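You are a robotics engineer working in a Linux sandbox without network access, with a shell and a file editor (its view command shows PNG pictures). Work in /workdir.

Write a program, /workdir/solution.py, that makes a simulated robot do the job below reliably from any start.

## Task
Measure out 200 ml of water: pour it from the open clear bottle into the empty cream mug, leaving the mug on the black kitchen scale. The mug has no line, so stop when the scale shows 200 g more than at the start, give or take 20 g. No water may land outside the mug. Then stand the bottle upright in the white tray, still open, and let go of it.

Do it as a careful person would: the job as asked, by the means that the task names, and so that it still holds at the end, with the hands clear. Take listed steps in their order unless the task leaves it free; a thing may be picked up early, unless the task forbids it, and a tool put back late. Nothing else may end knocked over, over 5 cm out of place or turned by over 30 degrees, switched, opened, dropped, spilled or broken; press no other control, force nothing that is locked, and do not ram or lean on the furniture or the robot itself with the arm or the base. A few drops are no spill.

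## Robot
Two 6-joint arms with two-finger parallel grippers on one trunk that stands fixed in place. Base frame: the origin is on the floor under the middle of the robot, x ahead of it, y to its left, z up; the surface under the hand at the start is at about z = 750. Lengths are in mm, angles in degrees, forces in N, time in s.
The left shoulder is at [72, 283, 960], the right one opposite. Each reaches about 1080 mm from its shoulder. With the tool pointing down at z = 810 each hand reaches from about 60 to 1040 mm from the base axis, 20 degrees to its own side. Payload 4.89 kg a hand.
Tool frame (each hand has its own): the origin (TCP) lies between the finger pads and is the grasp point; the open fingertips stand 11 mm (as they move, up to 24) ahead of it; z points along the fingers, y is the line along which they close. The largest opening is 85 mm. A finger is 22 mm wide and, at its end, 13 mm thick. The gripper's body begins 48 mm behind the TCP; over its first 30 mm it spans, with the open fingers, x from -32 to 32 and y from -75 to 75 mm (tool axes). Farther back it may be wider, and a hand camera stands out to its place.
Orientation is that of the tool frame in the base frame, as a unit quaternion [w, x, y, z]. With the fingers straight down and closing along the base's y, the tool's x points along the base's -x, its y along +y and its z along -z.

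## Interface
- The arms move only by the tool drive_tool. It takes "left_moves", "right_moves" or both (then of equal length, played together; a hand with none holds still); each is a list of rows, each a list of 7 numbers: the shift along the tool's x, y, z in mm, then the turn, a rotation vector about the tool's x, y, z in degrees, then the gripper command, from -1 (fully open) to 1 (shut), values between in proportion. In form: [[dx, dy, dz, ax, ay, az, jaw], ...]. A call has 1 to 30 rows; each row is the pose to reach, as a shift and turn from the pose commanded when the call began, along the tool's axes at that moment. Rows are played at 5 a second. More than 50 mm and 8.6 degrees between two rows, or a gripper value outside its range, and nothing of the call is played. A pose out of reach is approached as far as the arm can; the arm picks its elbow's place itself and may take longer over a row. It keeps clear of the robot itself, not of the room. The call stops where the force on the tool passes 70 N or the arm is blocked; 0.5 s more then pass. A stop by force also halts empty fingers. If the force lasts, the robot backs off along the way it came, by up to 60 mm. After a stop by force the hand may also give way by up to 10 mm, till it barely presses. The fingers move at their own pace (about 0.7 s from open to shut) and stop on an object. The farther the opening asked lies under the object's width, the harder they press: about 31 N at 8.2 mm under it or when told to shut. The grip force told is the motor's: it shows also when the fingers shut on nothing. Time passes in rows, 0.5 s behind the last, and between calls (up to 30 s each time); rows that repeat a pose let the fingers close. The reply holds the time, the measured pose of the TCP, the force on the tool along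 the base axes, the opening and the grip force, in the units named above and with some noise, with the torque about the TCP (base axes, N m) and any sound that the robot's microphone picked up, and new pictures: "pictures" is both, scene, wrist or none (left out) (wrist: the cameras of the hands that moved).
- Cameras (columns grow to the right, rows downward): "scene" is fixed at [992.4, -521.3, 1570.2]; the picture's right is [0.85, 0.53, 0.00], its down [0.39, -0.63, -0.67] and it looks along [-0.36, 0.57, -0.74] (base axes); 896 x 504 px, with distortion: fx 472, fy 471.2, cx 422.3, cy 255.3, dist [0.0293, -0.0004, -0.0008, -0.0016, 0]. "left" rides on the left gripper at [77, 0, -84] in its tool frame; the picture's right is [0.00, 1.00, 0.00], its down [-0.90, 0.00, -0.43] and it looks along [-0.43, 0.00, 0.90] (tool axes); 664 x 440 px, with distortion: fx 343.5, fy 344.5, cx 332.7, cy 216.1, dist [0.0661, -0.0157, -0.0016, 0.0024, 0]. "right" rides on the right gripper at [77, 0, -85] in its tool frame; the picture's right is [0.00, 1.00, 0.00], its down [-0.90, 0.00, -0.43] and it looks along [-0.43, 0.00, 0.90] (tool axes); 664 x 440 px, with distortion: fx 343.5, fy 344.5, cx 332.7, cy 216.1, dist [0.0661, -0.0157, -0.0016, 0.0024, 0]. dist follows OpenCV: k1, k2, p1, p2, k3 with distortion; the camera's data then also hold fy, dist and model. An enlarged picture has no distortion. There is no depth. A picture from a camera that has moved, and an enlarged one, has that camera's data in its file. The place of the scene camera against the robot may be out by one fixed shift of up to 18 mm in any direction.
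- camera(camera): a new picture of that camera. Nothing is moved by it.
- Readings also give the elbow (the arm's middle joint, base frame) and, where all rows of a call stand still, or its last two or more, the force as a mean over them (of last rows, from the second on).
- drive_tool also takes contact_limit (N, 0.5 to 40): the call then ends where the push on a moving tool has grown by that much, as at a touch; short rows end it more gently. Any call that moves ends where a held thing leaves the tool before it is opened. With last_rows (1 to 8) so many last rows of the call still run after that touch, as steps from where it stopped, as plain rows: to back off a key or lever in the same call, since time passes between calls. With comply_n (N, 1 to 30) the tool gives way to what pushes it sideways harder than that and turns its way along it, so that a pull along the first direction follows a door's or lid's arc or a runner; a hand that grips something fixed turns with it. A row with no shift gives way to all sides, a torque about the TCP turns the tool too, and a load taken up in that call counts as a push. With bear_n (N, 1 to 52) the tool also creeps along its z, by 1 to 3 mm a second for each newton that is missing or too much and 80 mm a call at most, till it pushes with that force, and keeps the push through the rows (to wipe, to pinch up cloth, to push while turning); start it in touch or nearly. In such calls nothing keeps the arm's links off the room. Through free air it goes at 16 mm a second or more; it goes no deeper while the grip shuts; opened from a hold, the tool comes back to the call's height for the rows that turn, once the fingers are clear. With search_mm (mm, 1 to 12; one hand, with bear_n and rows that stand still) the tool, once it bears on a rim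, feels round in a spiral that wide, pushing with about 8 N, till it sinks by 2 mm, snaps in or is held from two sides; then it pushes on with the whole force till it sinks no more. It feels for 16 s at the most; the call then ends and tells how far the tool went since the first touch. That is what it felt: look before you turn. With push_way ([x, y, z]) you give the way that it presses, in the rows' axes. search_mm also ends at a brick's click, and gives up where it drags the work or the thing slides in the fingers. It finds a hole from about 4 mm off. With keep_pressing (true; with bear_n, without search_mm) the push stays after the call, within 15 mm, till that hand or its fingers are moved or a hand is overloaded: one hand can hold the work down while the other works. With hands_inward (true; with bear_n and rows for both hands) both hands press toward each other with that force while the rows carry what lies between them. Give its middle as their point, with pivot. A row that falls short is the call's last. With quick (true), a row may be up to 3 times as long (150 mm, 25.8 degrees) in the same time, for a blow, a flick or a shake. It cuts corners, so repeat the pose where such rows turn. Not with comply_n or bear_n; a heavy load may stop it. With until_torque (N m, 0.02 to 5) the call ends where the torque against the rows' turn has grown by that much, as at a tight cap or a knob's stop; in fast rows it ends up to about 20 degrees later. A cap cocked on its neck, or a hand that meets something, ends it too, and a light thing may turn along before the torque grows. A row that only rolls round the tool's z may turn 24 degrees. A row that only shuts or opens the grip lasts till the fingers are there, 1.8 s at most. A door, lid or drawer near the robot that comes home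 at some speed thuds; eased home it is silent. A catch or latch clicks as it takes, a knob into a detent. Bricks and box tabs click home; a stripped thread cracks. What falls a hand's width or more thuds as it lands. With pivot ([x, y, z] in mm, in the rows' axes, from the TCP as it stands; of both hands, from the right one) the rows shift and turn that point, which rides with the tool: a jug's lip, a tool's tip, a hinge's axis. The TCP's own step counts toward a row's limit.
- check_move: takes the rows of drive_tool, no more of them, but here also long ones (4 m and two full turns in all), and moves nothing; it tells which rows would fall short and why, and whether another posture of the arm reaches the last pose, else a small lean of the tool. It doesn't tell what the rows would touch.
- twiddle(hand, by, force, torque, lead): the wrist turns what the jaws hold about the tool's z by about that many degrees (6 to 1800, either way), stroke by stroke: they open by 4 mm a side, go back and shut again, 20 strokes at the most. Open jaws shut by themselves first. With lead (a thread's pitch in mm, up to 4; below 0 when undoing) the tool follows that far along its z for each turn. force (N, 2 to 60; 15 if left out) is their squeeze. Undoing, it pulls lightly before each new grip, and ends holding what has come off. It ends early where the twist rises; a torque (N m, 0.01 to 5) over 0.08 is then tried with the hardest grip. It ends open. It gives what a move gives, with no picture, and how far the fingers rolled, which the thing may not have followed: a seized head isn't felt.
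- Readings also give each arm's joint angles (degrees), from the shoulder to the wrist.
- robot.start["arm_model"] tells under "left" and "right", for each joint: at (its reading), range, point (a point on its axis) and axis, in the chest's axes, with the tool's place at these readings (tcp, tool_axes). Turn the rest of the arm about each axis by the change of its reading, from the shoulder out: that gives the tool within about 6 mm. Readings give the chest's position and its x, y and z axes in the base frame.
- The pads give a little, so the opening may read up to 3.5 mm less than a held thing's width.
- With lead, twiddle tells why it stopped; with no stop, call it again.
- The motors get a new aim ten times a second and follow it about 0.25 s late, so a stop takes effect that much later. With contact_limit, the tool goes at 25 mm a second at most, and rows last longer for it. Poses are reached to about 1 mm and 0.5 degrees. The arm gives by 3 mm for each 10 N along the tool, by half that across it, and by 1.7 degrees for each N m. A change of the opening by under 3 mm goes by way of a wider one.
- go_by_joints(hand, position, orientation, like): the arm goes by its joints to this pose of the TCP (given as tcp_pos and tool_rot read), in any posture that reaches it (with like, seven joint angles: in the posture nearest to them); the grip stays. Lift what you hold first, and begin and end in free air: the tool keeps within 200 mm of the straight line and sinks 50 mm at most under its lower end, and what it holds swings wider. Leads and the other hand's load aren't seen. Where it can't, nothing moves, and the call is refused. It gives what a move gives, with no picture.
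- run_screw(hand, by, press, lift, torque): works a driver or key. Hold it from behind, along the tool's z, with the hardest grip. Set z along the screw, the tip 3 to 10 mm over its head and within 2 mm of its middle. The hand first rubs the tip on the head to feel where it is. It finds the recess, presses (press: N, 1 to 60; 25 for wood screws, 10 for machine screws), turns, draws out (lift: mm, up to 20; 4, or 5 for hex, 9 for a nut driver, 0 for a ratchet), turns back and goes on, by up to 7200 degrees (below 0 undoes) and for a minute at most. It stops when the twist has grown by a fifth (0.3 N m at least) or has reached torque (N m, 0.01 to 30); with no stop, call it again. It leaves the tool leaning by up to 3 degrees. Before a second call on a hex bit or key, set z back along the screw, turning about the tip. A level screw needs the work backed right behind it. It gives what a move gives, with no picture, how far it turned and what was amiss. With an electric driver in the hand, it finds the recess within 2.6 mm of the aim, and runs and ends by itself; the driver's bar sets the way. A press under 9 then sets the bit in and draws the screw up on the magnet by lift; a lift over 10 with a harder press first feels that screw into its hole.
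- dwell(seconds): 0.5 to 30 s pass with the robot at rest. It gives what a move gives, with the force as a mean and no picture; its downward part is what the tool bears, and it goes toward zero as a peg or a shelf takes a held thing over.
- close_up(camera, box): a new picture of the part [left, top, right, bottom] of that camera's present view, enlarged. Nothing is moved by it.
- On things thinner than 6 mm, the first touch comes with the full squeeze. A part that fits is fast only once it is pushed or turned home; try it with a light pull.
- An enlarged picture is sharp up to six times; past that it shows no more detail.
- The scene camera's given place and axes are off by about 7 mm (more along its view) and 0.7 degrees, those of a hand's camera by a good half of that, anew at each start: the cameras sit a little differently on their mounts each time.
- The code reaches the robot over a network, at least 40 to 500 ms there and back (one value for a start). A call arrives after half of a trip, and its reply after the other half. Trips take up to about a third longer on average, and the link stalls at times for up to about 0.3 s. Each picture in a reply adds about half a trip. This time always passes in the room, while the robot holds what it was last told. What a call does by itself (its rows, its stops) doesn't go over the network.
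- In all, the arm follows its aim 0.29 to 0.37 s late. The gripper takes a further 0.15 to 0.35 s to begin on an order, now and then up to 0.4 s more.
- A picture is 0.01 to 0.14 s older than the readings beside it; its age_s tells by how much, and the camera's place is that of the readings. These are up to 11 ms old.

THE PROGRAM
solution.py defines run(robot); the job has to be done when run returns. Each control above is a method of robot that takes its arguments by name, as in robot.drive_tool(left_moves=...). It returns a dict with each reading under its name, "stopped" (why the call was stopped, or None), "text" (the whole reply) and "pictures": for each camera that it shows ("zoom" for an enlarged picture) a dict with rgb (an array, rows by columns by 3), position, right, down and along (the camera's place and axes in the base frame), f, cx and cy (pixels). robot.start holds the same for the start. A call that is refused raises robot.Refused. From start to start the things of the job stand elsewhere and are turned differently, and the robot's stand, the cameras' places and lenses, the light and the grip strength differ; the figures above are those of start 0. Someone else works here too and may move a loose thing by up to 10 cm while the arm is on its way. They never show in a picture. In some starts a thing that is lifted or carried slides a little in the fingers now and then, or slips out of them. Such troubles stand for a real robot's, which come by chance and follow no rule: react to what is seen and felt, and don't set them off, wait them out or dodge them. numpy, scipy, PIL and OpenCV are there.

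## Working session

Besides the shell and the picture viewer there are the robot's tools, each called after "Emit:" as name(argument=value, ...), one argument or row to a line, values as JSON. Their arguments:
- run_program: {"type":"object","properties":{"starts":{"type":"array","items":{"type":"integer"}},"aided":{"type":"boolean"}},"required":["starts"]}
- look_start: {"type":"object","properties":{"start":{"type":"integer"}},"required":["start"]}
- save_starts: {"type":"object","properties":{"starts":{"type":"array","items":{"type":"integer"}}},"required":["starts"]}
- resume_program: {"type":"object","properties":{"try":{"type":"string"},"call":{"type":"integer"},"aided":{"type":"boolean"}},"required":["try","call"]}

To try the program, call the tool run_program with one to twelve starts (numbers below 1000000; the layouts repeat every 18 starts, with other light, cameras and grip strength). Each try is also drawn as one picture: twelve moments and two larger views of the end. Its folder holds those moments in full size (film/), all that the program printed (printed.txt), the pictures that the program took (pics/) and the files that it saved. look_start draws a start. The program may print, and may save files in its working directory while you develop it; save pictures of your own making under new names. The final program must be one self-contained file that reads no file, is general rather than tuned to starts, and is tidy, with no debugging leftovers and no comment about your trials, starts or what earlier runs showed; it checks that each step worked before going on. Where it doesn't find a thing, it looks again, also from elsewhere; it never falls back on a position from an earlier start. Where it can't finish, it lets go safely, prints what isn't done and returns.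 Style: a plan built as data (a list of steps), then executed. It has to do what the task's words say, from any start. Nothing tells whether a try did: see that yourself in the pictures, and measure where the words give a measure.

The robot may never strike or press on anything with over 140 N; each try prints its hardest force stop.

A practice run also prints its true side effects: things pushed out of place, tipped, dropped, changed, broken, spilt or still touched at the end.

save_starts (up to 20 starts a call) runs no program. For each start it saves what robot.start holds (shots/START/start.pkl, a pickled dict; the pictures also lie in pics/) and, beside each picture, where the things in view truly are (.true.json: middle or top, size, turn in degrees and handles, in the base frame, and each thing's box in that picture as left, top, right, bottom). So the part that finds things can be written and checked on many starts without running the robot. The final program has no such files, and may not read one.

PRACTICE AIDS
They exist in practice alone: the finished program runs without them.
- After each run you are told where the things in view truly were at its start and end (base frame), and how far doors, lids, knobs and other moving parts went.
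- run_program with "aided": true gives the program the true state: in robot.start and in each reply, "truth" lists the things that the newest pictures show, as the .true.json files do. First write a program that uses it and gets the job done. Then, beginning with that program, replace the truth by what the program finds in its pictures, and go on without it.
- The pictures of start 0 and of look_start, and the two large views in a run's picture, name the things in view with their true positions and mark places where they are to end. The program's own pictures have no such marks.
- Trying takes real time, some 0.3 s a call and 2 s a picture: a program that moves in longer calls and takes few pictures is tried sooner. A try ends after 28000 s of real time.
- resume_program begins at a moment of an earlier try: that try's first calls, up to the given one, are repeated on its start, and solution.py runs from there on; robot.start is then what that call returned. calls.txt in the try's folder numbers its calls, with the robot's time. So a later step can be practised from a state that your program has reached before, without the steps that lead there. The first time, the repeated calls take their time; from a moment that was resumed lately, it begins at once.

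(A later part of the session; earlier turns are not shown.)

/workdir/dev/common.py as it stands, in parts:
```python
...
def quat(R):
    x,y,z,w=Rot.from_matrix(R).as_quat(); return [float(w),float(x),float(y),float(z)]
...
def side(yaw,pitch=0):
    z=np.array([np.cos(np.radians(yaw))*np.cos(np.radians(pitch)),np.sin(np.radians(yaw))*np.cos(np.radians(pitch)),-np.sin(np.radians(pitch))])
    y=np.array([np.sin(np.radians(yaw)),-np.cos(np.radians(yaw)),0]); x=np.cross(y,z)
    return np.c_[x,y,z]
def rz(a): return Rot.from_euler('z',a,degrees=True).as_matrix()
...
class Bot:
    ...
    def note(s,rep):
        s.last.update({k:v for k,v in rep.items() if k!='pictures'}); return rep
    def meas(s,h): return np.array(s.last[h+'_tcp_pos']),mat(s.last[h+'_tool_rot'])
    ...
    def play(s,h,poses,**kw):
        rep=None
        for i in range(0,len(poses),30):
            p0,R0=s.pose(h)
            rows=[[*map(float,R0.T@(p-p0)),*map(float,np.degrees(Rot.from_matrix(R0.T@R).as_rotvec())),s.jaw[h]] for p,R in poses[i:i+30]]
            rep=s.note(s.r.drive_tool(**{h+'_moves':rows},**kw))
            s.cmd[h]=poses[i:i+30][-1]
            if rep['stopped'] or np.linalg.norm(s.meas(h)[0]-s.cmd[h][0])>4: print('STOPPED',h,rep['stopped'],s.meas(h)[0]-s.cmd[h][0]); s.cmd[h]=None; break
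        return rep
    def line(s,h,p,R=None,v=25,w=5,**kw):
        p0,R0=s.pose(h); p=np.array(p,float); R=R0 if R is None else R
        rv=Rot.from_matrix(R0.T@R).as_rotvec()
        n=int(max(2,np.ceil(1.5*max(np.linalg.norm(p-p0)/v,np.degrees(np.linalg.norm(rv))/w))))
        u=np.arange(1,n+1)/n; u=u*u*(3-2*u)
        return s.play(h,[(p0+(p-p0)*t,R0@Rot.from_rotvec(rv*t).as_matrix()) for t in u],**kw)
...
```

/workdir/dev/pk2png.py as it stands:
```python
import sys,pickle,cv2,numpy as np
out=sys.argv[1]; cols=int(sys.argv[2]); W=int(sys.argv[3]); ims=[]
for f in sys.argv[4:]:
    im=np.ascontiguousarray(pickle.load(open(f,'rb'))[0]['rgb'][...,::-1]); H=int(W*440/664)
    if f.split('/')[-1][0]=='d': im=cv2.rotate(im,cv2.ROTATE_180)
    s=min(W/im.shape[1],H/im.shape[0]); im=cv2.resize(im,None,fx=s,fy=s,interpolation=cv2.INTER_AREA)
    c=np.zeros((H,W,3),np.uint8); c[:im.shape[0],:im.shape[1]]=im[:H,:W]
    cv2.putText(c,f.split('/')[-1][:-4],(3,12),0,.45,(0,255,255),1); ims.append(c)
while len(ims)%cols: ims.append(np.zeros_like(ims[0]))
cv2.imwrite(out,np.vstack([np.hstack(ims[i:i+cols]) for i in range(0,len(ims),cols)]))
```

```bash
cd /workdir/runs; for s in 2 11; do echo == $s; grep -v "MOVED disc\|MOVED spare\|brick" 004_start$s/printed.txt | cut -c1-170; done; echo; grep -v "MOVED disc\|MOVED spare\|brick" 004_start17/printed.txt | head -12| cut -c1-170
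```

```text
== 2
sR 6 4.7 [595.0, -200.1, 1219.9] [0.4, -0.6, 0.3] 85.0 0.0 [760.0, 94.0, 856.0] 0 inhand [-232. -293.  326.] []
sL 11 7.2 [594.9, -200.3, 1220.1] [-0.1, 0.7, -0.3] 85.0 0.0 [760.0, 94.0, 856.0] 0 inhand [-232. -294.  326.] []
high 16 12.9 [599.3, 36.2, 1005.3] [0.1, 0.8, -1.3] 85.0 0.0 [760.0, 94.0, 856.0] 0 inhand [-149.    0.  171.] []
170 20 14.3 [599.8, 35.9, 928.9] [-0.1, 1.3, -0.2] 85.0 0.0 [760.0, 94.0, 856.0] 0 inhand [-73.  -0. 170.] []
ring170 21 14.3 [599.8, 35.9, 928.9] [-0.1, 1.3, -0.2] 85.0 0.0 [760.0, 94.0, 856.0] 0 inhand [-73.  -0. 170.] []
70 25 16.8 [694.2, 69.7, 885.2] [0.6, 0.0, -0.6] 85.0 0.0 [760.0, 94.0, 856.0] 0 inhand [-29.  -0.  70.] []
at 28 19.6 [762.8, 95.6, 845.3] [0.1, 0.1, 0.4] 85.0 0.1 [760.0, 94.0, 856.0] 0 inhand [11.  1. -3.] []
shut 31 22.0 [762.7, 95.1, 845.5] [-0.1, -0.5, 0.3] 60.2 36.5 [760.0, 94.0, 857.0] 0 inhand [12.  0. -3.] []
lifted 35 24.6 [763.8, 95.5, 879.7] [0.6, 0.2, -5.0] 60.2 37.6 [761.0, 94.0, 864.0] 0 inhand [-16.   0.  -3.] []
mug 41 27.0 [763.9, 95.5, 879.7] [-1.0, -0.1, -4.8] 60.2 37.6 [761.0, 94.0, 864.0] 0 inhand [-16.   0.  -3.] []
beside 48 31.0 [907.1, 70.6, 879.2] [-0.7, -0.5, -1.0] 61.5 33.3 [891.0, 70.0, 856.0] 26 inhand [-23.  -2. -16.] []
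55 57 35.8 [898.3, 137.9, 883.8] [0.7, 0.9, -4.5] 61.5 34.0 [884.0, 119.0, 869.0] 53 inhand [-22.  -2. -17.] []
t55 62 35.8 [898.3, 137.9, 883.8] [0.7, 0.9, -4.5] 61.5 34.0 [884.0, 118.0, 869.0] 53 inhand [-23.  -2. -17.] []
72 94 40.8 [899.4, 126.6, 877.1] [0.5, 0.1, -4.5] 61.5 34.3 [886.0, 104.0, 868.0] 67 inhand [-22.  -2. -16.] []
t79 139 46.6 [899.2, 124.0, 881.7] [0.6, -0.2, -4.7] 61.5 34.1 [886.0, 100.0, 875.0] 73 inhand [-23.  -2. -16.] []
t85 231 56.2 [900.1, 122.5, 888.9] [0.5, 0.7, -4.3] 61.5 34.2 [886.0, 98.0, 885.0] 79 inhand [-23.  -2. -17.] []
up 271 63.3 [907.5, 70.5, 880.2] [-0.3, -1.5, -2.7] 59.8 35.8 [891.0, 68.0, 856.0] 26 inhand [-24.  -0. -17.] []
MOVED piece tray [929.0, -143.0, 761.0] [973.0, -262.0, 761.0] 6.0 25.0
over 282 67.5 [932.6, -142.5, 885.8] [-0.4, 1.2, -4.6] 59.8 36.2 [916.0, -144.0, 862.0] 27 inhand [-24.   0. -17.] []
tray 292 70.0 [932.6, -142.4, 885.6] [0.8, 0.2, -3.9] 59.8 35.6 [916.0, -144.0, 862.0] 27 inhand [-24.   0. -17.] []
MOVED piece tray [973.0, -262.0, 761.0] [1033.0, -351.0, 761.0] 25.0 38.0
low 299 73.7 [977.1, -260.3, 877.1] [1.6, 3.9, 1.6] 60.4 35.9 [959.0, -261.0, 855.0] 30 inhand [-22.  -1. -18.] []
STOPPED right stopped in row 5 (right hand): the force on the tool changed by as much as was asked; the commanded pose now lies on the row's line, as far along as the too
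down 302 75.3 [977.6, -261.2, 876.9] [0.2, 1.1, 0.1] 60.4 36.1 [960.0, -262.0, 854.0] 31 inhand [-23.  -0. -18.] []
MOVED piece tray [1034.0, -352.0, 761.0] [1052.0, -374.0, 761.0] 38.0 37.0
open 310 77.1 [977.4, -262.1, 876.8] [-0.8, 0.6, -0.5] 85.0 0.1 [1011.0, -229.0, 797.0] 81 inhand [-80. -30.  37.] []
end 322 79.9 [847.2, -274.5, 876.7] [-0.6, -0.3, -0.2] 85.0 0.0 [1011.0, -228.0, 797.0] 81 inhand [-79. -32. 168.] []
== 11
sR 7 4.9 [595.5, -199.8, 1220.4] [-0.6, 0.7, -0.1] 85.2 0.0 [847.0, -111.0, 856.0] 0 inhand [-190.  -89.  400.] []
sL 12 8.4 [595.5, -200.0, 1220.3] [-0.3, 0.5, 0.6] 85.2 0.0 [847.0, -111.0, 856.0] 0 inhand [-190.  -90.  400.] []
high 18 14.8 [686.8, -169.1, 1004.1] [-0.2, 0.0, -1.3] 85.2 0.1 [847.0, -111.0, 856.0] 0 inhand [-148.    0.  171.] []
170 21 16.4 [686.0, -167.3, 929.1] [0.5, 0.6, -0.5] 85.2 0.1 [847.0, -111.0, 856.0] 0 inhand [-73.   2. 171.] []
ring170 23 16.4 [686.0, -167.3, 929.1] [0.5, 0.6, -0.5] 85.2 0.1 [847.0, -111.0, 856.0] 0 inhand [-73.   2. 171.] []
70 28 20.0 [780.8, -135.2, 883.4] [-1.0, 0.0, -0.2] 85.2 0.2 [847.0, -111.0, 856.0] 0 inhand [-27.  -0.  71.] []
at 30 23.6 [850.2, -110.1, 844.7] [0.4, 0.9, -0.6] 85.2 0.1 [847.0, -111.0, 856.0] 0 inhand [11. -0. -3.] []
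shut 34 26.3 [850.1, -110.1, 844.9] [0.4, -0.3, 1.1] 60.0 27.2 [847.0, -111.0, 856.0] 0 inhand [11. -0. -3.] []
lifted 39 29.4 [850.5, -110.5, 879.0] [0.4, 0.2, -4.4] 59.7 26.7 [847.0, -112.0, 871.0] 0 inhand [-8.  0. -4.] []
mug 46 32.3 [850.5, -110.4, 879.0] [-0.4, 0.1, -4.6] 59.7 26.3 [847.0, -112.0, 871.0] 0 inhand [-8.  0. -4.] []
beside 51 36.0 [857.3, -29.2, 880.0] [0.0, 0.2, -4.2] 58.6 24.8 [854.0, -30.0, 872.0] 0 inhand [-8.  0. -3.] []
55 63 41.1 [846.9, 38.2, 884.3] [-0.3, 0.2, -4.7] 59.0 24.7 [844.0, 31.0, 880.0] 55 inhand [-8.  0. -4.] []
t55 68 41.1 [846.9, 38.2, 884.3] [-0.3, 0.2, -4.7] 59.0 24.7 [844.0, 31.0, 880.0] 55 inhand [-8.  0. -4.] []
72 101 47.0 [849.0, 26.3, 876.4] [0.6, -0.6, -3.3] 59.0 25.1 [846.0, 18.0, 874.0] 72 inhand [-8.  0. -4.] []
t79 165 53.1 [850.0, 23.6, 882.9] [1.1, -0.7, -4.5] 59.0 24.9 [848.0, 15.0, 881.0] 79 inhand [-8. -0. -3.] []
t85 277 63.7 [849.6, 23.1, 889.5] [0.1, -0.2, -2.6] 59.0 25.2 [847.0, 14.0, 889.0] 85 inhand [-9.  0. -4.] []
up 306 70.9 [857.3, -29.6, 879.4] [0.2, -0.2, -2.5] 58.7 24.6 [853.0, -30.0, 865.0] 2 inhand [-14.  -0.  -4.] []
MOVED piece tray [774.0, -360.0, 761.0] [720.0, -497.0, 761.0] 135.0 146.0
over 318 77.2 [778.1, -359.3, 885.1] [-0.3, 0.2, -2.9] 58.7 24.9 [774.0, -360.0, 871.0] 2 inhand [-14.   0.  -4.] []
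tray 328 80.9 [778.0, -359.3, 885.0] [0.4, 0.5, -3.0] 58.7 23.1 [774.0, -360.0, 871.0] 2 inhand [-14.   0.  -4.] []
MOVED piece tray [720.0, -497.0, 761.0] [573.0, -630.0, 326.0] 146.0 50.0
low 336 85.6 [723.5, -497.1, 875.1] [-0.3, -0.1, -2.9] 58.7 24.7 [716.0, -498.0, 859.0] 3 inhand [-16.   0.  -8.] []
STOPPED right stopped in row 6 (right hand): the force on the tool changed by as much as was asked; the commanded pose now lies on the row's line, as far along as the too
MOVED piece tray [573.0, -630.0, 326.0] [551.0, -626.0, 11.0] 50.0 24.0
down 340 87.7 [724.0, -497.1, 873.0] [0.2, 1.2, 0.8] 58.7 24.4 [717.0, -498.0, 857.0] 3 inhand [-16.   0.  -7.] []
open 343 89.6 [723.9, -497.1, 873.0] [0.0, 0.1, -0.5] 84.9 0.1 [721.0, -497.0, 856.0] 0 inhand [-17.  -0.  -3.] []
end 349 92.8 [594.7, -509.2, 873.1] [0.9, -0.9, 0.9] 84.9 0.2 [721.0, -497.0, 856.0] 0 inhand [-17.  -1. 127.] []

sR 6 4.7 [595.3, -199.7, 1220.2] [0.0, -0.4, 0.2] 85.4 0.0 [888.0, 8.0, 856.0] 0 inhand [-170. -207.  435.] []
sL 10 6.9 [594.5, -200.3, 1219.9] [0.5, -0.1, -0.8] 85.4 0.0 [888.0, 8.0, 856.0] 0 inhand [-169. -209.  435.] []
high 15 12.4 [727.1, -51.1, 1004.3] [0.3, -0.1, -0.8] 85.4 0.1 [888.0, 8.0, 856.0] 0 inhand [-148.    0.  172.] []
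170 19 13.7 [728.2, -50.2, 928.9] [-0.4, 0.2, -0.2] 85.4 0.0 [888.0, 8.0, 856.0] 0 inhand [-73.   0. 170.] []
ring170 21 13.7 [728.2, -50.2, 928.9] [-0.4, 0.2, -0.2] 85.4 0.0 [888.0, 8.0, 856.0] 0 inhand [-73.   0. 170.] []
70 24 15.9 [823.3, -16.4, 885.1] [0.7, 0.4, 0.0] 85.4 0.0 [888.0, 8.0, 856.0] 0 inhand [-29.  -1.  69.] []
at 27 18.5 [891.9, 9.0, 845.4] [-0.2, 0.0, 0.7] 85.4 0.0 [888.0, 8.0, 856.0] 0 inhand [11. -0. -4.] []
shut 31 21.2 [891.8, 9.1, 845.6] [-0.9, -0.4, -0.3] 59.0 36.9 [888.0, 8.0, 857.0] 0 inhand [11. -0. -4.] []
lifted 34 23.1 [892.0, 9.4, 879.4] [-0.6, -0.3, -4.9] 59.0 37.3 [889.0, 8.0, 890.0] 0 inhand [11.  0. -3.] []
mug 39 24.8 [892.1, 9.6, 879.1] [0.5, 0.4, -4.6] 59.0 37.2 [889.0, 9.0, 890.0] 0 inhand [11. -1. -3.] []
beside 42 26.8 [857.5, -29.8, 879.7] [-0.7, -0.6, -4.2] 59.0 37.5 [854.0, -30.0, 891.0] 0 inhand [11. -0. -4.] []
55 53 31.8 [847.3, 37.8, 884.9] [-0.9, 0.0, -5.3] 59.0 37.8 [842.0, 46.0, 891.0] 55 inhand [11. -0. -4.] []
```

```bash
cd /workdir; cat > dev/e4.py <<'E'
def run(robot):
    b=Bot(robot)
    T={t['name']:t for t in robot.start['truth']}
    S={'held':None}
    def st(tag):
        for t in b.last['truth']:
            o=T.get(t['name'])
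            if o and t['name'] in (['mug','piece tray','kitchen scale']+(['water bottle'] if S['held'] is None else [])) and np.linalg.norm(np.subtract(o['centre'],t['centre']))>2.5: print('MOVED',tag,b.last['clock'],t['name'],o['centre'],t['centre'],o.get('yaw'),t.get('yaw'),'tcp',b.last['right_tcp_pos'])
            T[t['name']]=t
        t=T['water bottle']; p,R=b.meas('right'); ih=R.T@(t['centre']-p)
        if S['held'] is not None and np.linalg.norm(ih-S['held'])>2.5:
            print('SLID',tag,b.last['clock'],(ih-S['held']).round(),'tilt',t['tilt'],'z',t['centre'][2],b.last['right_force'],b.last['right_width'],b.last['right_gripper_force'],b.last['stopped'],[l for l in b.last['text'].split('\n') if 'sound' in l or 'thud' in l]); S['held']=ih
        if tag=='shut': S['held']=ih; print('shut',b.last['clock'],b.last['right_width'],b.last['right_gripper_force'])
        if S['held'] is not None and b.last['right_width']<45: print('LOST',tag,t); raise StopIteration
    def C(n): return np.array(T[n]['centre'])
    try:
        b.note(robot.go_by_joints(hand='right',position=[595,-200,1220],orientation=quat(side(0,30)),like=[10,0,0,110,20,-90,0])); st('j')
        R=side(20); z=R[:,2]
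        def g(): return np.r_[C('water bottle')[:2],845]
        b.line('right',g()-z*170+[0,0,160],R,v=40,w=7);st('high')
        b.line('right',g()-z*170+[0,0,85],R,v=40,w=7);st('170')
        b.line('right',g()-z*120+[0,0,60],R,v=40,w=7);st('120')
        b.line('right',g()-z*70+[0,0,40],R,v=30,w=7); st('70')
        b.line('right',g()+z*4,R,v=15,w=7); st('at')
        b.jaw['right']=1
        b.play('right',[b.pose('right')]*2); st('shut')
        b.line('right',b.pose('right')[0]+[0,0,60],R,v=10); st('lifted')
        rim=C('mug')+[0,18,48]
        R=side(8); u=-R[:,1]; z=R[:,2]
        def pose(th):
            Rt=R@rz(-th); off=Rt@np.array([118,-11.5,-4.])
            uu=np.interp(th,[0,30,45,55,100],[-170,-90,-35,-10,-10]); h=np.interp(th,[0,30,45,55,60,67,75,85],[160,140,115,100,65,48,35,24])
            return rim+u*uu+[0,0,h]-off,Rt
        b.line('right',*pose(0),v=15,w=3); st('beside')
        b.note(robot.dwell(seconds=2)); st('dwell')
        b.play('right',[pose(t) for t in np.linspace(0,30,11)[1:]]); st('30')
        b.play('right',[pose(t) for t in np.linspace(30,55,11)[1:]]); st('55')
        for i in range(3): b.note(robot.dwell(seconds=4)); st('dwell55')
        b.play('right',[pose(t) for t in np.linspace(55,30,11)[1:]]); st('b30')
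        b.play('right',[pose(t) for t in np.linspace(30,0,11)[1:]]); st('up')
        t=C('piece tray'); R=side(5); z=R[:,2]
        q=np.array([t[0],t[1],905])+4*z
        b.line('right',(q+b.pose('right')[0])/2,R,v=20); st('half')
        t=C('piece tray');q=np.array([t[0],t[1],905])+4*z
        b.line('right',q,R,v=20); st('over')
        t=C('piece tray');q=np.array([t[0],t[1],905])+4*z
        b.line('right',q,R,v=20); st('over2')
        rep=b.line('right',np.array([t[0],t[1],835])+4*z,R,v=4,contact_limit=4); st('down')
        b.jaw['right']=-1; S['held']=None; T['water bottle']=None
        b.play('right',[b.pose('right')]*2)
        b.line('right',b.pose('right')[0]-z*130,v=20)
    except robot.Refused as e: print('REFUSED',e)
    except StopIteration: pass
    print(' '*1500)
E
cat dev/common.py dev/e4.py > solution.py; sed -i "s/print('STOPPED',h,rep\['stopped'\],/print('STOPPED',h,str(rep['stopped'])[:90],/" solution.py
```

```text
(no output)
```

Emit:
run_program(
  starts=[2,11,4,5,6,7,8,9,10,12,13,14],
  aided=true,
)

```text
start 2: the program ran to its end; ended at 67 s after 23 calls; force stops 0; side effects: none; picture: runs/005_start2/film.png
truly, at the start (base frame, mm): water bottle middle [760.0, 94.0, 856.0], turned 49.0 degrees; mug middle [878.0, 232.0, 815.0], turned -90.0 degrees; piece tray middle [929.0, -143.0, 761.0], turned 6.0 degrees
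truly, at the end (base frame, mm): water bottle middle [931.0, -145.0, 860.0], turned 28.0 degrees; mug middle [878.0, 232.0, 815.0], turned -90.0 degrees; piece tray middle [929.0, -143.0, 761.0], turned 6.0 degrees; level dial middle [1097.0, -190.0, 788.0], turned to 0.0 degrees (shut 0.0, open 70.0); save key middle [1099.0, -146.0, 781.0], slid to -0.0 (shut 0.0, open 2.0); key box middle [1095.0, -120.0, 765.0], turned -90.0 degrees; new key middle [1099.0, -112.0, 781.0], slid to -0.0 (shut 0.0, open 2.0); hint key middle [1099.0, -78.0, 781.0], slid to -0.0 (shut 0.0, open 2.0); read key middle [1099.0, -44.0, 782.0], slid to -0.0 (shut 0.0, open 2.0); kitchen scale tare button middle [774.0, 195.0, 769.0], slid to -0.0 (shut 0.0, open 2.0); kitchen scale middle [860.0, 250.0, 759.0], turned -90.0 degrees
truly, parts that move: kitchen scale tare button slides from 0 (shut) to 2 (open) mm: -0 at the start, -0 to -0 on the way, -0 at the end; read key slides from 0 (shut) to 2 (open) mm: -0 at the start, -0 to -0 on the way, -0 at the end; hint key slides from 0 (shut) to 2 (open) mm: -0 at the start, -0 to -0 on the way, -0 at the end; new key slides from 0 (shut) to 2 (open) mm: -0 at the start, -0 to -0 on the way, -0 at the end; save key slides from 0 (shut) to 2 (open) mm: -0 at the start, -0 to -0 on the way, -0 at the end; level dial turns from 0 (shut) to 70 (open) degrees: 0 at the start, 0 to 0 on the way, 0 at the end
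shut 17.0 59.9 38.2
STOPPED right stopped in row 21 (right hand): the force on the tool changed by as much as was asked; the [ 0.11522121 -2.34862297 16.        ]

start 11: the program ran to its end; ended at 74 s after 23 calls; force stops 0; side effects: none; picture: runs/005_start11/film.png
truly, at the start (base frame, mm): water bottle middle [847.0, -111.0, 856.0], turned -78.0 degrees; mug middle [828.0, 132.0, 815.0], turned -90.0 degrees; piece tray middle [774.0, -360.0, 761.0], turned 135.0 degrees
truly, at the end (base frame, mm): water bottle middle [776.0, -360.0, 860.0], turned -100.0 degrees; mug middle [828.0, 132.0, 815.0], turned -90.0 degrees; piece tray middle [774.0, -360.0, 761.0], turned 135.0 degrees; level dial middle [1047.0, -290.0, 788.0], turned to 0.0 degrees (shut 0.0, open 70.0); save key middle [1049.0, -246.0, 781.0], slid to -0.0 (shut 0.0, open 2.0); key box middle [1045.0, -220.0, 765.0], turned -90.0 degrees; new key middle [1049.0, -212.0, 781.0], slid to -0.0 (shut 0.0, open 2.0)
truly, parts that move: kitchen scale tare button slides from 0 (shut) to 2 (open) mm: -0 at the start, -0 to -0 on the way, -0 at the end; hint key slides from 0 (shut) to 2 (open) mm: -0 at the start, -0 to -0 on the way, -0 at the end; read key slides from 0 (shut) to 2 (open) mm: -0 at the start, -0 to -0 on the way, -0 at the end; new key slides from 0 (shut) to 2 (open) mm: -0 at the start, -0 to -0 on the way, -0 at the end; save key slides from 0 (shut) to 2 (open) mm: -0 at the start, -0 to -0 on the way, -0 at the end; level dial turns from 0 (shut) to 70 (open) degrees: 0 at the start, 0 to 0 on the way, 0 at the end
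shut 18.5 59.9 26.1
SLID up 54.6 [-3.  0. -1.] tilt 1 z 913.0 [0.3, -0.4, -5.0] 58.6 24.2 None []
STOPPED right stopped in row 21 (right hand): the force on the tool changed by as much as was asked; the [-0.18477879 -0.04862297 16.7       ]

start 4: the program ran to its end; ended at 65 s after 23 calls; force stops 0; side effects: none; picture: runs/005_start4/film.png
truly, at the start (base frame, mm): water bottle middle [813.0, -15.0, 856.0], turned -148.0 degrees; mug middle [878.0, 132.0, 815.0], turned -90.0 degrees; piece tray middle [867.0, -351.0, 761.0], turned -19.0 degrees; kitchen scale tare button middle [774.0, 95.0, 769.0], slid to -0.0 (shut 0.0, open 2.0)
truly, at the end (base frame, mm): water bottle middle [866.0, -353.0, 860.0], turned -163.0 degrees; mug middle [878.0, 132.0, 815.0], turned -90.0 degrees; piece tray middle [867.0, -351.0, 761.0], turned -19.0 degrees; level dial middle [1097.0, -290.0, 788.0], turned to 0.0 degrees (shut 0.0, open 70.0); save key middle [1099.0, -246.0, 781.0], slid to -0.0 (shut 0.0, open 2.0); key box middle [1095.0, -220.0, 765.0], turned -90.0 degrees; new key middle [1099.0, -212.0, 781.0], slid to -0.0 (shut 0.0, open 2.0); hint key middle [1099.0, -178.0, 781.0], slid to -0.0 (shut 0.0, open 2.0); read key middle [1099.0, -144.0, 782.0], slid to -0.0 (shut 0.0, open 2.0); kitchen scale tare button middle [774.0, 95.0, 769.0], slid to -0.0 (shut 0.0, open 2.0)
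truly, parts that move: kitchen scale tare button slides from 0 (shut) to 2 (open) mm: -0 at the start, -0 to -0 on the way, -0 at the end; read key slides from 0 (shut) to 2 (open) mm: -0 at the start, -0 to -0 on the way, -0 at the end; hint key slides from 0 (shut) to 2 (open) mm: -0 at the start, -0 to -0 on the way, -0 at the end; new key slides from 0 (shut) to 2 (open) mm: -0 at the start, -0 to -0 on the way, -0 at the end; save key slides from 0 (shut) to 2 (open) mm: -0 at the start, -0 to -0 on the way, -0 at the end; level dial turns from 0 (shut) to 70 (open) degrees: 0 at the start, 0 to 0 on the way, 0 at the end
MOVED shut 16.0 water bottle [813.0, -15.0, 856.0] [815.0, -17.0, 857.0] -148.0 -148.0 tcp [818.2, -15.5, 845.4]
shut 16.0 58.4 42.3
STOPPED right stopped in row 21 (right hand): the force on the tool changed by as much as was asked; the [-1.48477879 -1.94862297 14.6       ]

start 5: the program ran to its end; ended at 65 s after 23 calls; force stops 0; side effects: none; picture: runs/005_start5/film.png
truly, at the start (base frame, mm): water bottle middle [765.0, -64.0, 856.0], turned 165.0 degrees; mug middle [778.0, 182.0, 815.0], turned -90.0 degrees; piece tray middle [760.0, -264.0, 761.0], turned 180.0 degrees; kitchen scale tare button middle [674.0, 145.0, 769.0], slid to -0.0 (shut 0.0, open 2.0); kitchen scale middle [760.0, 200.0, 759.0], turned -90.0 degrees
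truly, at the end (base frame, mm): water bottle middle [761.0, -266.0, 860.0], turned 145.0 degrees; mug middle [778.0, 182.0, 815.0], turned -90.0 degrees; piece tray middle [760.0, -264.0, 761.0], turned 180.0 degrees; level dial middle [997.0, -240.0, 788.0], turned to 0.0 degrees (shut 0.0, open 70.0); save key middle [999.0, -196.0, 781.0], slid to -0.0 (shut 0.0, open 2.0); key box middle [995.0, -170.0, 765.0], turned -90.0 degrees; new key middle [999.0, -162.0, 781.0], slid to -0.0 (shut 0.0, open 2.0); hint key middle [999.0, -128.0, 781.0], slid to -0.0 (shut 0.0, open 2.0); kitchen scale tare button middle [674.0, 145.0, 769.0], slid to -0.0 (shut 0.0, open 2.0); read key middle [999.0, -94.0, 782.0], slid to -0.0 (shut 0.0, open 2.0); kitchen scale middle [760.0, 200.0, 759.0], turned -90.0 degrees
truly, parts that move: kitchen scale tare button slides from 0 (shut) to 2 (open) mm: -0 at the start, -0 to -0 on the way, -0 at the end; hint key slides from 0 (shut) to 2 (open) mm: -0 at the start, -0 to -0 on the way, -0 at the end; read key slides from 0 (shut) to 2 (open) mm: -0 at the start, -0 to -0 on the way, -0 at the end; new key slides from 0 (shut) to 2 (open) mm: -0 at the start, -0 to -0 on the way, -0 at the end; save key slides from 0 (shut) to 2 (open) mm: -0 at the start, -0 to -0 on the way, -0 at the end; level dial turns from 0 (shut) to 70 (open) degrees: 0 at the start, 0 to 0 on the way, 0 at the end
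shut 16.1 60.4 29.6
STOPPED right stopped in row 21 (right hand): the force on the tool changed by as much as was asked; the [ 0.81522121 -2.04862297 15.5       ]

start 6: the program ran to its end; ended at 65 s after 23 calls; force stops 0; side effects: none; picture: runs/005_start6/film.png
truly, at the start (base frame, mm): water bottle middle [722.0, -47.0, 856.0], turned -113.0 degrees; mug middle [828.0, 132.0, 815.0], turned -90.0 degrees; piece tray middle [832.0, -335.0, 761.0], turned 45.0 degrees; kitchen scale tare button middle [724.0, 95.0, 769.0], slid to -0.0 (shut 0.0, open 2.0)
truly, at the end (base frame, mm): water bottle middle [843.0, -336.0, 860.0], turned -130.0 degrees; mug middle [828.0, 132.0, 815.0], turned -90.0 degrees; piece tray middle [832.0, -335.0, 761.0], turned 45.0 degrees; level dial middle [1047.0, -290.0, 788.0], turned to 0.0 degrees (shut 0.0, open 70.0); save key middle [1049.0, -246.0, 781.0], slid to -0.0 (shut 0.0, open 2.0); key box middle [1045.0, -220.0, 765.0], turned -90.0 degrees; new key middle [1049.0, -212.0, 781.0], slid to -0.0 (shut 0.0, open 2.0); hint key middle [1049.0, -178.0, 781.0], slid to -0.0 (shut 0.0, open 2.0); read key middle [1049.0, -144.0, 782.0], slid to -0.0 (shut 0.0, open 2.0); kitchen scale tare button middle [724.0, 95.0, 769.0], slid to -0.0 (shut 0.0, open 2.0)
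truly, parts that move: kitchen scale tare button slides from 0 (shut) to 2 (open) mm: -0 at the start, -0 to -0 on the way, -0 at the end; read key slides from 0 (shut) to 2 (open) mm: -0 at the start, -0 to -0 on the way, -0 at the end; hint key slides from 0 (shut) to 2 (open) mm: -0 at the start, -0 to -0 on the way, -0 at the end; new key slides from 0 (shut) to 2 (open) mm: -0 at the start, -0 to -0 on the way, -0 at the end; save key slides from 0 (shut) to 2 (open) mm: -0 at the start, -0 to -0 on the way, -0 at the end; level dial turns from 0 (shut) to 70 (open) degrees: 0 at the start, 0 to 0 on the way, 0 at the end
shut 16.0 58.9 24.9
SLID beside 22.1 [-7. -1. -1.] tilt 2 z 910.0 [-0.3, 1.1, -5.1] 58.9 24.5 None []
SLID up 49.3 [-5. -0. -1.] tilt 4 z 904.0 [-0.7, -0.3, -3.8] 58.9 24.4 None []
SLID over 55.5 [-14.   1.  -1.] tilt 7 z 892.0 [-0.5, 0.4, -3.8] 58.9 24.3 None []
STOPPED right stopped in row 14 (right hand): the force on the tool changed by as much as was asked; the [-0.48477879 -1.84862297 41.3       ]

start 7: the program ran to its end; ended at 68 s after 23 calls; force stops 0; side effects: none; picture: runs/005_start7/film.png
truly, at the start (base frame, mm): water bottle middle [716.0, -37.0, 856.0], turned 81.0 degrees; mug middle [828.0, 132.0, 815.0], turned -90.0 degrees; piece tray middle [797.0, -329.0, 761.0], turned -14.0 degrees; kitchen scale tare button middle [724.0, 95.0, 769.0], slid to -0.0 (shut 0.0, open 2.0)
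truly, at the end (base frame, mm): water bottle middle [798.0, -331.0, 860.0], turned 66.0 degrees; mug middle [828.0, 132.0, 815.0], turned -90.0 degrees; piece tray middle [797.0, -329.0, 761.0], turned -14.0 degrees; level dial middle [1047.0, -290.0, 788.0], turned to 0.0 degrees (shut 0.0, open 70.0); save key middle [1049.0, -246.0, 781.0], slid to -0.0 (shut 0.0, open 2.0); key box middle [1045.0, -220.0, 765.0], turned -90.0 degrees; new key middle [1049.0, -212.0, 781.0], slid to -0.0 (shut 0.0, open 2.0); hint key middle [1049.0, -178.0, 781.0], slid to -0.0 (shut 0.0, open 2.0); kitchen scale tare button middle [724.0, 95.0, 769.0], slid to -0.0 (shut 0.0, open 2.0); read key middle [1049.0, -144.0, 782.0], slid to -0.0 (shut 0.0, open 2.0)
truly, parts that move: kitchen scale tare button slides from 0 (shut) to 2 (open) mm: -0 at the start, -0 to -0 on the way, -0 at the end; read key slides from 0 (shut) to 2 (open) mm: -0 at the start, -0 to -0 on the way, -0 at the end; hint key slides from 0 (shut) to 2 (open) mm: -0 at the start, -0 to -0 on the way, -0 at the end; new key slides from 0 (shut) to 2 (open) mm: -0 at the start, -0 to -0 on the way, -0 at the end; save key slides from 0 (shut) to 2 (open) mm: -0 at the start, -0 to -0 on the way, -0 at the end; level dial turns from 0 (shut) to 70 (open) degrees: 0 at the start, 0 to 0 on the way, 0 at the end
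shut 16.6 60.9 21.6
STOPPED right stopped in row 22 (right hand): the force on the tool changed by as much as was asked; the [-0.28477879 -1.74862297 13.3       ]

start 8: the program ran to its end; ended at 66 s after 23 calls; force stops 0; side effects: none; picture: runs/005_start8/film.png
truly, at the start (base frame, mm): water bottle middle [762.0, -83.0, 856.0], turned 123.0 degrees; mug middle [828.0, 132.0, 815.0], turned -90.0 degrees; piece tray middle [820.0, -374.0, 761.0], turned -91.0 degrees; kitchen scale tare button middle [724.0, 95.0, 769.0], slid to -0.0 (shut 0.0, open 2.0)
truly, at the end (base frame, mm): water bottle middle [821.0, -376.0, 860.0], turned 109.0 degrees; mug middle [828.0, 132.0, 815.0], turned -90.0 degrees; piece tray middle [820.0, -374.0, 761.0], turned -91.0 degrees; level dial middle [1047.0, -290.0, 788.0], turned to 0.0 degrees (shut 0.0, open 70.0); save key middle [1049.0, -246.0, 781.0], slid to -0.0 (shut 0.0, open 2.0); key box middle [1045.0, -220.0, 765.0], turned -90.0 degrees; new key middle [1049.0, -212.0, 781.0], slid to -0.0 (shut 0.0, open 2.0); hint key middle [1049.0, -178.0, 781.0], slid to -0.0 (shut 0.0, open 2.0); read key middle [1049.0, -144.0, 782.0], slid to -0.0 (shut 0.0, open 2.0); kitchen scale tare button middle [724.0, 95.0, 769.0], slid to -0.0 (shut 0.0, open 2.0)
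truly, parts that move: kitchen scale tare button slides from 0 (shut) to 2 (open) mm: -0 at the start, -0 to -0 on the way, -0 at the end; read key slides from 0 (shut) to 2 (open) mm: -0 at the start, -0 to -0 on the way, -0 at the end; hint key slides from 0 (shut) to 2 (open) mm: -0 at the start, -0 to -0 on the way, -0 at the end; new key slides from 0 (shut) to 2 (open) mm: -0 at the start, -0 to -0 on the way, -0 at the end; save key slides from 0 (shut) to 2 (open) mm: -0 at the start, -0 to -0 on the way, -0 at the end; level dial turns from 0 (shut) to 70 (open) degrees: 0 at the start, 0 to 0 on the way, 0 at the end
shut 15.5 58.3 40.9
STOPPED right stopped in row 22 (right hand): the force on the tool changed by as much as was asked; the [ 0.31522121 -2.24862297 13.2       ]

start 9: the program ran to its end; ended at 69 s after 23 calls; force stops 0; side effects: none; picture: runs/005_start9/film.png
truly, at the start (base frame, mm): water bottle middle [768.0, 34.0, 856.0], turned -15.0 degrees; mug middle [828.0, 232.0, 815.0], turned -90.0 degrees; piece tray middle [819.0, -224.0, 761.0], turned 168.0 degrees; kitchen scale tare button middle [724.0, 195.0, 769.0], slid to -0.0 (shut 0.0, open 2.0)
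truly, at the end (base frame, mm): water bottle middle [819.0, -225.0, 860.0], turned -29.0 degrees; mug middle [828.0, 232.0, 815.0], turned -90.0 degrees; piece tray middle [819.0, -224.0, 761.0], turned 168.0 degrees; level dial middle [1047.0, -190.0, 788.0], turned to 0.0 degrees (shut 0.0, open 70.0); save key middle [1049.0, -146.0, 781.0], slid to -0.0 (shut 0.0, open 2.0); key box middle [1045.0, -120.0, 765.0], turned -90.0 degrees; new key middle [1049.0, -112.0, 781.0], slid to -0.0 (shut 0.0, open 2.0); hint key middle [1049.0, -78.0, 781.0], slid to -0.0 (shut 0.0, open 2.0); read key middle [1049.0, -44.0, 782.0], slid to -0.0 (shut 0.0, open 2.0); kitchen scale tare button middle [724.0, 195.0, 769.0], slid to -0.0 (shut 0.0, open 2.0)
truly, parts that move: kitchen scale tare button slides from 0 (shut) to 2 (open) mm: -0 at the start, -0 to -0 on the way, -0 at the end; read key slides from 0 (shut) to 2 (open) mm: -0 at the start, -0 to -0 on the way, -0 at the end; hint key slides from 0 (shut) to 2 (open) mm: -0 at the start, -0 to -0 on the way, -0 at the end; new key slides from 0 (shut) to 2 (open) mm: -0 at the start, -0 to -0 on the way, -0 at the end; save key slides from 0 (shut) to 2 (open) mm: -0 at the start, -0 to -0 on the way, -0 at the end; level dial turns from 0 (shut) to 70 (open) degrees: 0 at the start, 0 to 0 on the way, 0 at the end
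shut 17.4 60.5 24.5
STOPPED right stopped in row 22 (right hand): the force on the tool changed by as much as was asked; the [-0.88477879 -0.14862297 13.6       ]

start 10: the program ran to its end; ended at 68 s after 23 calls; force stops 0; side effects: none; picture: runs/005_start10/film.png
truly, at the start (base frame, mm): water bottle middle [848.0, -62.0, 856.0], turned -142.0 degrees; mug middle [778.0, 132.0, 815.0], turned -90.0 degrees; piece tray middle [771.0, -247.0, 761.0], turned -178.0 degrees; kitchen scale tare button middle [674.0, 95.0, 769.0], slid to -0.0 (shut 0.0, open 2.0); kitchen scale middle [760.0, 150.0, 759.0], turned -90.0 degrees
truly, at the end (base frame, mm): water bottle middle [773.0, -248.0, 860.0], turned -160.0 degrees; mug middle [778.0, 132.0, 815.0], turned -90.0 degrees; piece tray middle [771.0, -247.0, 761.0], turned -178.0 degrees; level dial middle [997.0, -290.0, 788.0], turned to 0.0 degrees (shut 0.0, open 70.0); save key middle [999.0, -246.0, 781.0], slid to -0.0 (shut 0.0, open 2.0); key box middle [995.0, -220.0, 765.0], turned -90.0 degrees; new key middle [999.0, -212.0, 781.0], slid to -0.0 (shut 0.0, open 2.0); kitchen scale tare button middle [674.0, 95.0, 769.0], slid to -0.0 (shut 0.0, open 2.0); hint key middle [999.0, -178.0, 781.0], slid to -0.0 (shut 0.0, open 2.0); read key middle [999.0, -144.0, 782.0], slid to -0.0 (shut 0.0, open 2.0); kitchen scale middle [760.0, 150.0, 759.0], turned -90.0 degrees
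truly, parts that move: kitchen scale tare button slides from 0 (shut) to 2 (open) mm: -0 at the start, -0 to -0 on the way, -0 at the end; read key slides from 0 (shut) to 2 (open) mm: -0 at the start, -0 to -0 on the way, -0 at the end; hint key slides from 0 (shut) to 2 (open) mm: -0 at the start, -0 to -0 on the way, -0 at the end; new key slides from 0 (shut) to 2 (open) mm: -0 at the start, -0 to -0 on the way, -0 at the end; save key slides from 0 (shut) to 2 (open) mm: -0 at the start, -0 to -0 on the way, -0 at the end; level dial turns from 0 (shut) to 70 (open) degrees: 0 at the start, 0 to 0 on the way, 0 at the end
shut 17.5 58.5 44.7
STOPPED right stopped in row 20 (right hand): the force on the tool changed by as much as was asked; the [ 0.31522121 -0.54862297 16.8       ]
SLID down 63.1 [-2. -1. -2.] tilt 1 z 861.0 [0.1, -1.0, -3.8] 57.7 42.8 stopped in row 20 (right hand): the force on the tool changed by as much as was asked; the commanded pose now lies on the row's line, as far along as the tool got []

start 12: the program ran to its end; ended at 73 s after 23 calls; force stops 0; side effects: none; picture: runs/005_start12/film.png
truly, at the start (base frame, mm): water bottle middle [792.0, -51.0, 856.0], turned 157.0 degrees; mug middle [828.0, 182.0, 815.0], turned -90.0 degrees; piece tray middle [821.0, -279.0, 761.0], turned 20.0 degrees; kitchen scale tare button middle [724.0, 145.0, 769.0], slid to -0.0 (shut 0.0, open 2.0); kitchen scale middle [810.0, 200.0, 759.0], turned -90.0 degrees
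truly, at the end (base frame, mm): water bottle middle [821.0, -280.0, 860.0], turned 141.0 degrees; mug middle [828.0, 182.0, 815.0], turned -90.0 degrees; piece tray middle [821.0, -279.0, 761.0], turned 20.0 degrees; level dial middle [1047.0, -240.0, 788.0], turned to 0.0 degrees (shut 0.0, open 70.0); save key middle [1049.0, -196.0, 781.0], slid to -0.0 (shut 0.0, open 2.0); key box middle [1045.0, -170.0, 765.0], turned -90.0 degrees; new key middle [1049.0, -162.0, 781.0], slid to -0.0 (shut 0.0, open 2.0); hint key middle [1049.0, -128.0, 781.0], slid to -0.0 (shut 0.0, open 2.0); read key middle [1049.0, -94.0, 782.0], slid to -0.0 (shut 0.0, open 2.0); kitchen scale tare button middle [724.0, 145.0, 769.0], slid to -0.0 (shut 0.0, open 2.0); kitchen scale middle [810.0, 200.0, 759.0], turned -90.0 degrees
truly, parts that move: kitchen scale tare button slides from 0 (shut) to 2 (open) mm: -0 at the start, -0 to -0 on the way, -0 at the end; read key slides from 0 (shut) to 2 (open) mm: -0 at the start, -0 to -0 on the way, -0 at the end; hint key slides from 0 (shut) to 2 (open) mm: -0 at the start, -0 to -0 on the way, -0 at the end; new key slides from 0 (shut) to 2 (open) mm: -0 at the start, -0 to -0 on the way, -0 at the end; save key slides from 0 (shut) to 2 (open) mm: -0 at the start, -0 to -0 on the way, -0 at the end; level dial turns from 0 (shut) to 70 (open) degrees: 0 at the start, 0 to 0 on the way, 0 at the end
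shut 18.3 58.6 31.3
STOPPED right stopped in row 22 (right hand): the force on the tool changed by as much as was asked; the [-2.78477879 -0.94862297 11.4       ]

start 13: the program ran to its end; ended at 65 s after 23 calls; force stops 0; side effects: none; picture: runs/005_start13/film.png
truly, at the start (base frame, mm): water bottle middle [764.0, -11.0, 856.0], turned -122.0 degrees; mug middle [828.0, 182.0, 815.0], turned -90.0 degrees; piece tray middle [815.0, -315.0, 761.0], turned 120.0 degrees; kitchen scale tare button middle [724.0, 145.0, 769.0], slid to -0.0 (shut 0.0, open 2.0); kitchen scale middle [810.0, 200.0, 759.0], turned -90.0 degrees
truly, at the end (base frame, mm): water bottle middle [816.0, -313.0, 860.0], turned -134.0 degrees; mug middle [828.0, 182.0, 815.0], turned -90.0 degrees; piece tray middle [815.0, -315.0, 761.0], turned 120.0 degrees; level dial middle [1047.0, -240.0, 788.0], turned to 0.0 degrees (shut 0.0, open 70.0); save key middle [1049.0, -196.0, 781.0], slid to -0.0 (shut 0.0, open 2.0); kitchen scale tare button middle [724.0, 145.0, 769.0], slid to -0.0 (shut 0.0, open 2.0); key box middle [1045.0, -170.0, 765.0], turned -90.0 degrees; new key middle [1049.0, -162.0, 781.0], slid to -0.0 (shut 0.0, open 2.0); hint key middle [1049.0, -128.0, 781.0], slid to -0.0 (shut 0.0, open 2.0); kitchen scale middle [810.0, 200.0, 759.0], turned -90.0 degrees; read key middle [1049.0, -94.0, 782.0], slid to -0.0 (shut 0.0, open 2.0)
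truly, parts that move: kitchen scale tare button slides from 0 (shut) to 2 (open) mm: -0 at the start, -0 to -0 on the way, -0 at the end; read key slides from 0 (shut) to 2 (open) mm: -0 at the start, -0 to -0 on the way, -0 at the end; hint key slides from 0 (shut) to 2 (open) mm: -0 at the start, -0 to -0 on the way, -0 at the end; new key slides from 0 (shut) to 2 (open) mm: -0 at the start, -0 to -0 on the way, -0 at the end; save key slides from 0 (shut) to 2 (open) mm: -0 at the start, -0 to -0 on the way, -0 at the end; level dial turns from 0 (shut) to 70 (open) degrees: 0 at the start, 0 to 0 on the way, 0 at the end
shut 15.5 59.6 27.9
STOPPED right stopped in row 21 (right hand): the force on the tool changed by as much as was asked; the [ 0.81522121  1.65137703 14.3       ]

start 14: the program ran to its end; ended at 64 s after 23 calls; force stops 0; side effects: none; picture: runs/005_start14/film.png
truly, at the start (base frame, mm): water bottle middle [898.0, 30.0, 856.0], turned -163.0 degrees; mug middle [828.0, 232.0, 815.0], turned -90.0 degrees; piece tray middle [895.0, -203.0, 761.0], turned 8.0 degrees; kitchen scale tare button middle [724.0, 195.0, 769.0], slid to -0.0 (shut 0.0, open 2.0)
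truly, at the end (base frame, mm): water bottle middle [895.0, -203.0, 860.0], turned -178.0 degrees; mug middle [828.0, 232.0, 815.0], turned -90.0 degrees; piece tray middle [895.0, -203.0, 761.0], turned 8.0 degrees; level dial middle [1047.0, -190.0, 788.0], turned to 0.0 degrees (shut 0.0, open 70.0); save key middle [1049.0, -146.0, 781.0], slid to -0.0 (shut 0.0, open 2.0); key box middle [1045.0, -120.0, 765.0], turned -90.0 degrees; new key middle [1049.0, -112.0, 781.0], slid to -0.0 (shut 0.0, open 2.0); hint key middle [1049.0, -78.0, 781.0], slid to -0.0 (shut 0.0, open 2.0); read key middle [1049.0, -44.0, 782.0], slid to -0.0 (shut 0.0, open 2.0); kitchen scale tare button middle [724.0, 195.0, 769.0], slid to -0.0 (shut 0.0, open 2.0)
truly, parts that move: kitchen scale tare button slides from 0 (shut) to 2 (open) mm: -0 at the start, -0 to -0 on the way, -0 at the end; read key slides from 0 (shut) to 2 (open) mm: -0 at the start, -0 to -0 on the way, -0 at the end; hint key slides from 0 (shut) to 2 (open) mm: -0 at the start, -0 to -0 on the way, -0 at the end; new key slides from 0 (shut) to 2 (open) mm: -0 at the start, -0 to -0 on the way, -0 at the end; save key slides from 0 (shut) to 2 (open) mm: -0 at the start, -0 to -0 on the way, -0 at the end; level dial turns from 0 (shut) to 70 (open) degrees: 0 at the start, 0 to 0 on the way, 0 at the end
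shut 16.5 60.3 31.3
STOPPED right stopped in row 22 (right hand): the force on the tool changed by as much as was asked; the [-0.68477879 -0.34862297 12.8       ]
```

```bash
cd /workdir; python3 dev/pk2png.py pics/m.png 3 560 runs/004_start17/{surveyR,surveyL,ring170,side170,side70,mug,t55,t85,tray}.pkl runs/004_start11/{surveyR,t85,tray}.pkl
```

```text
(no output)
```

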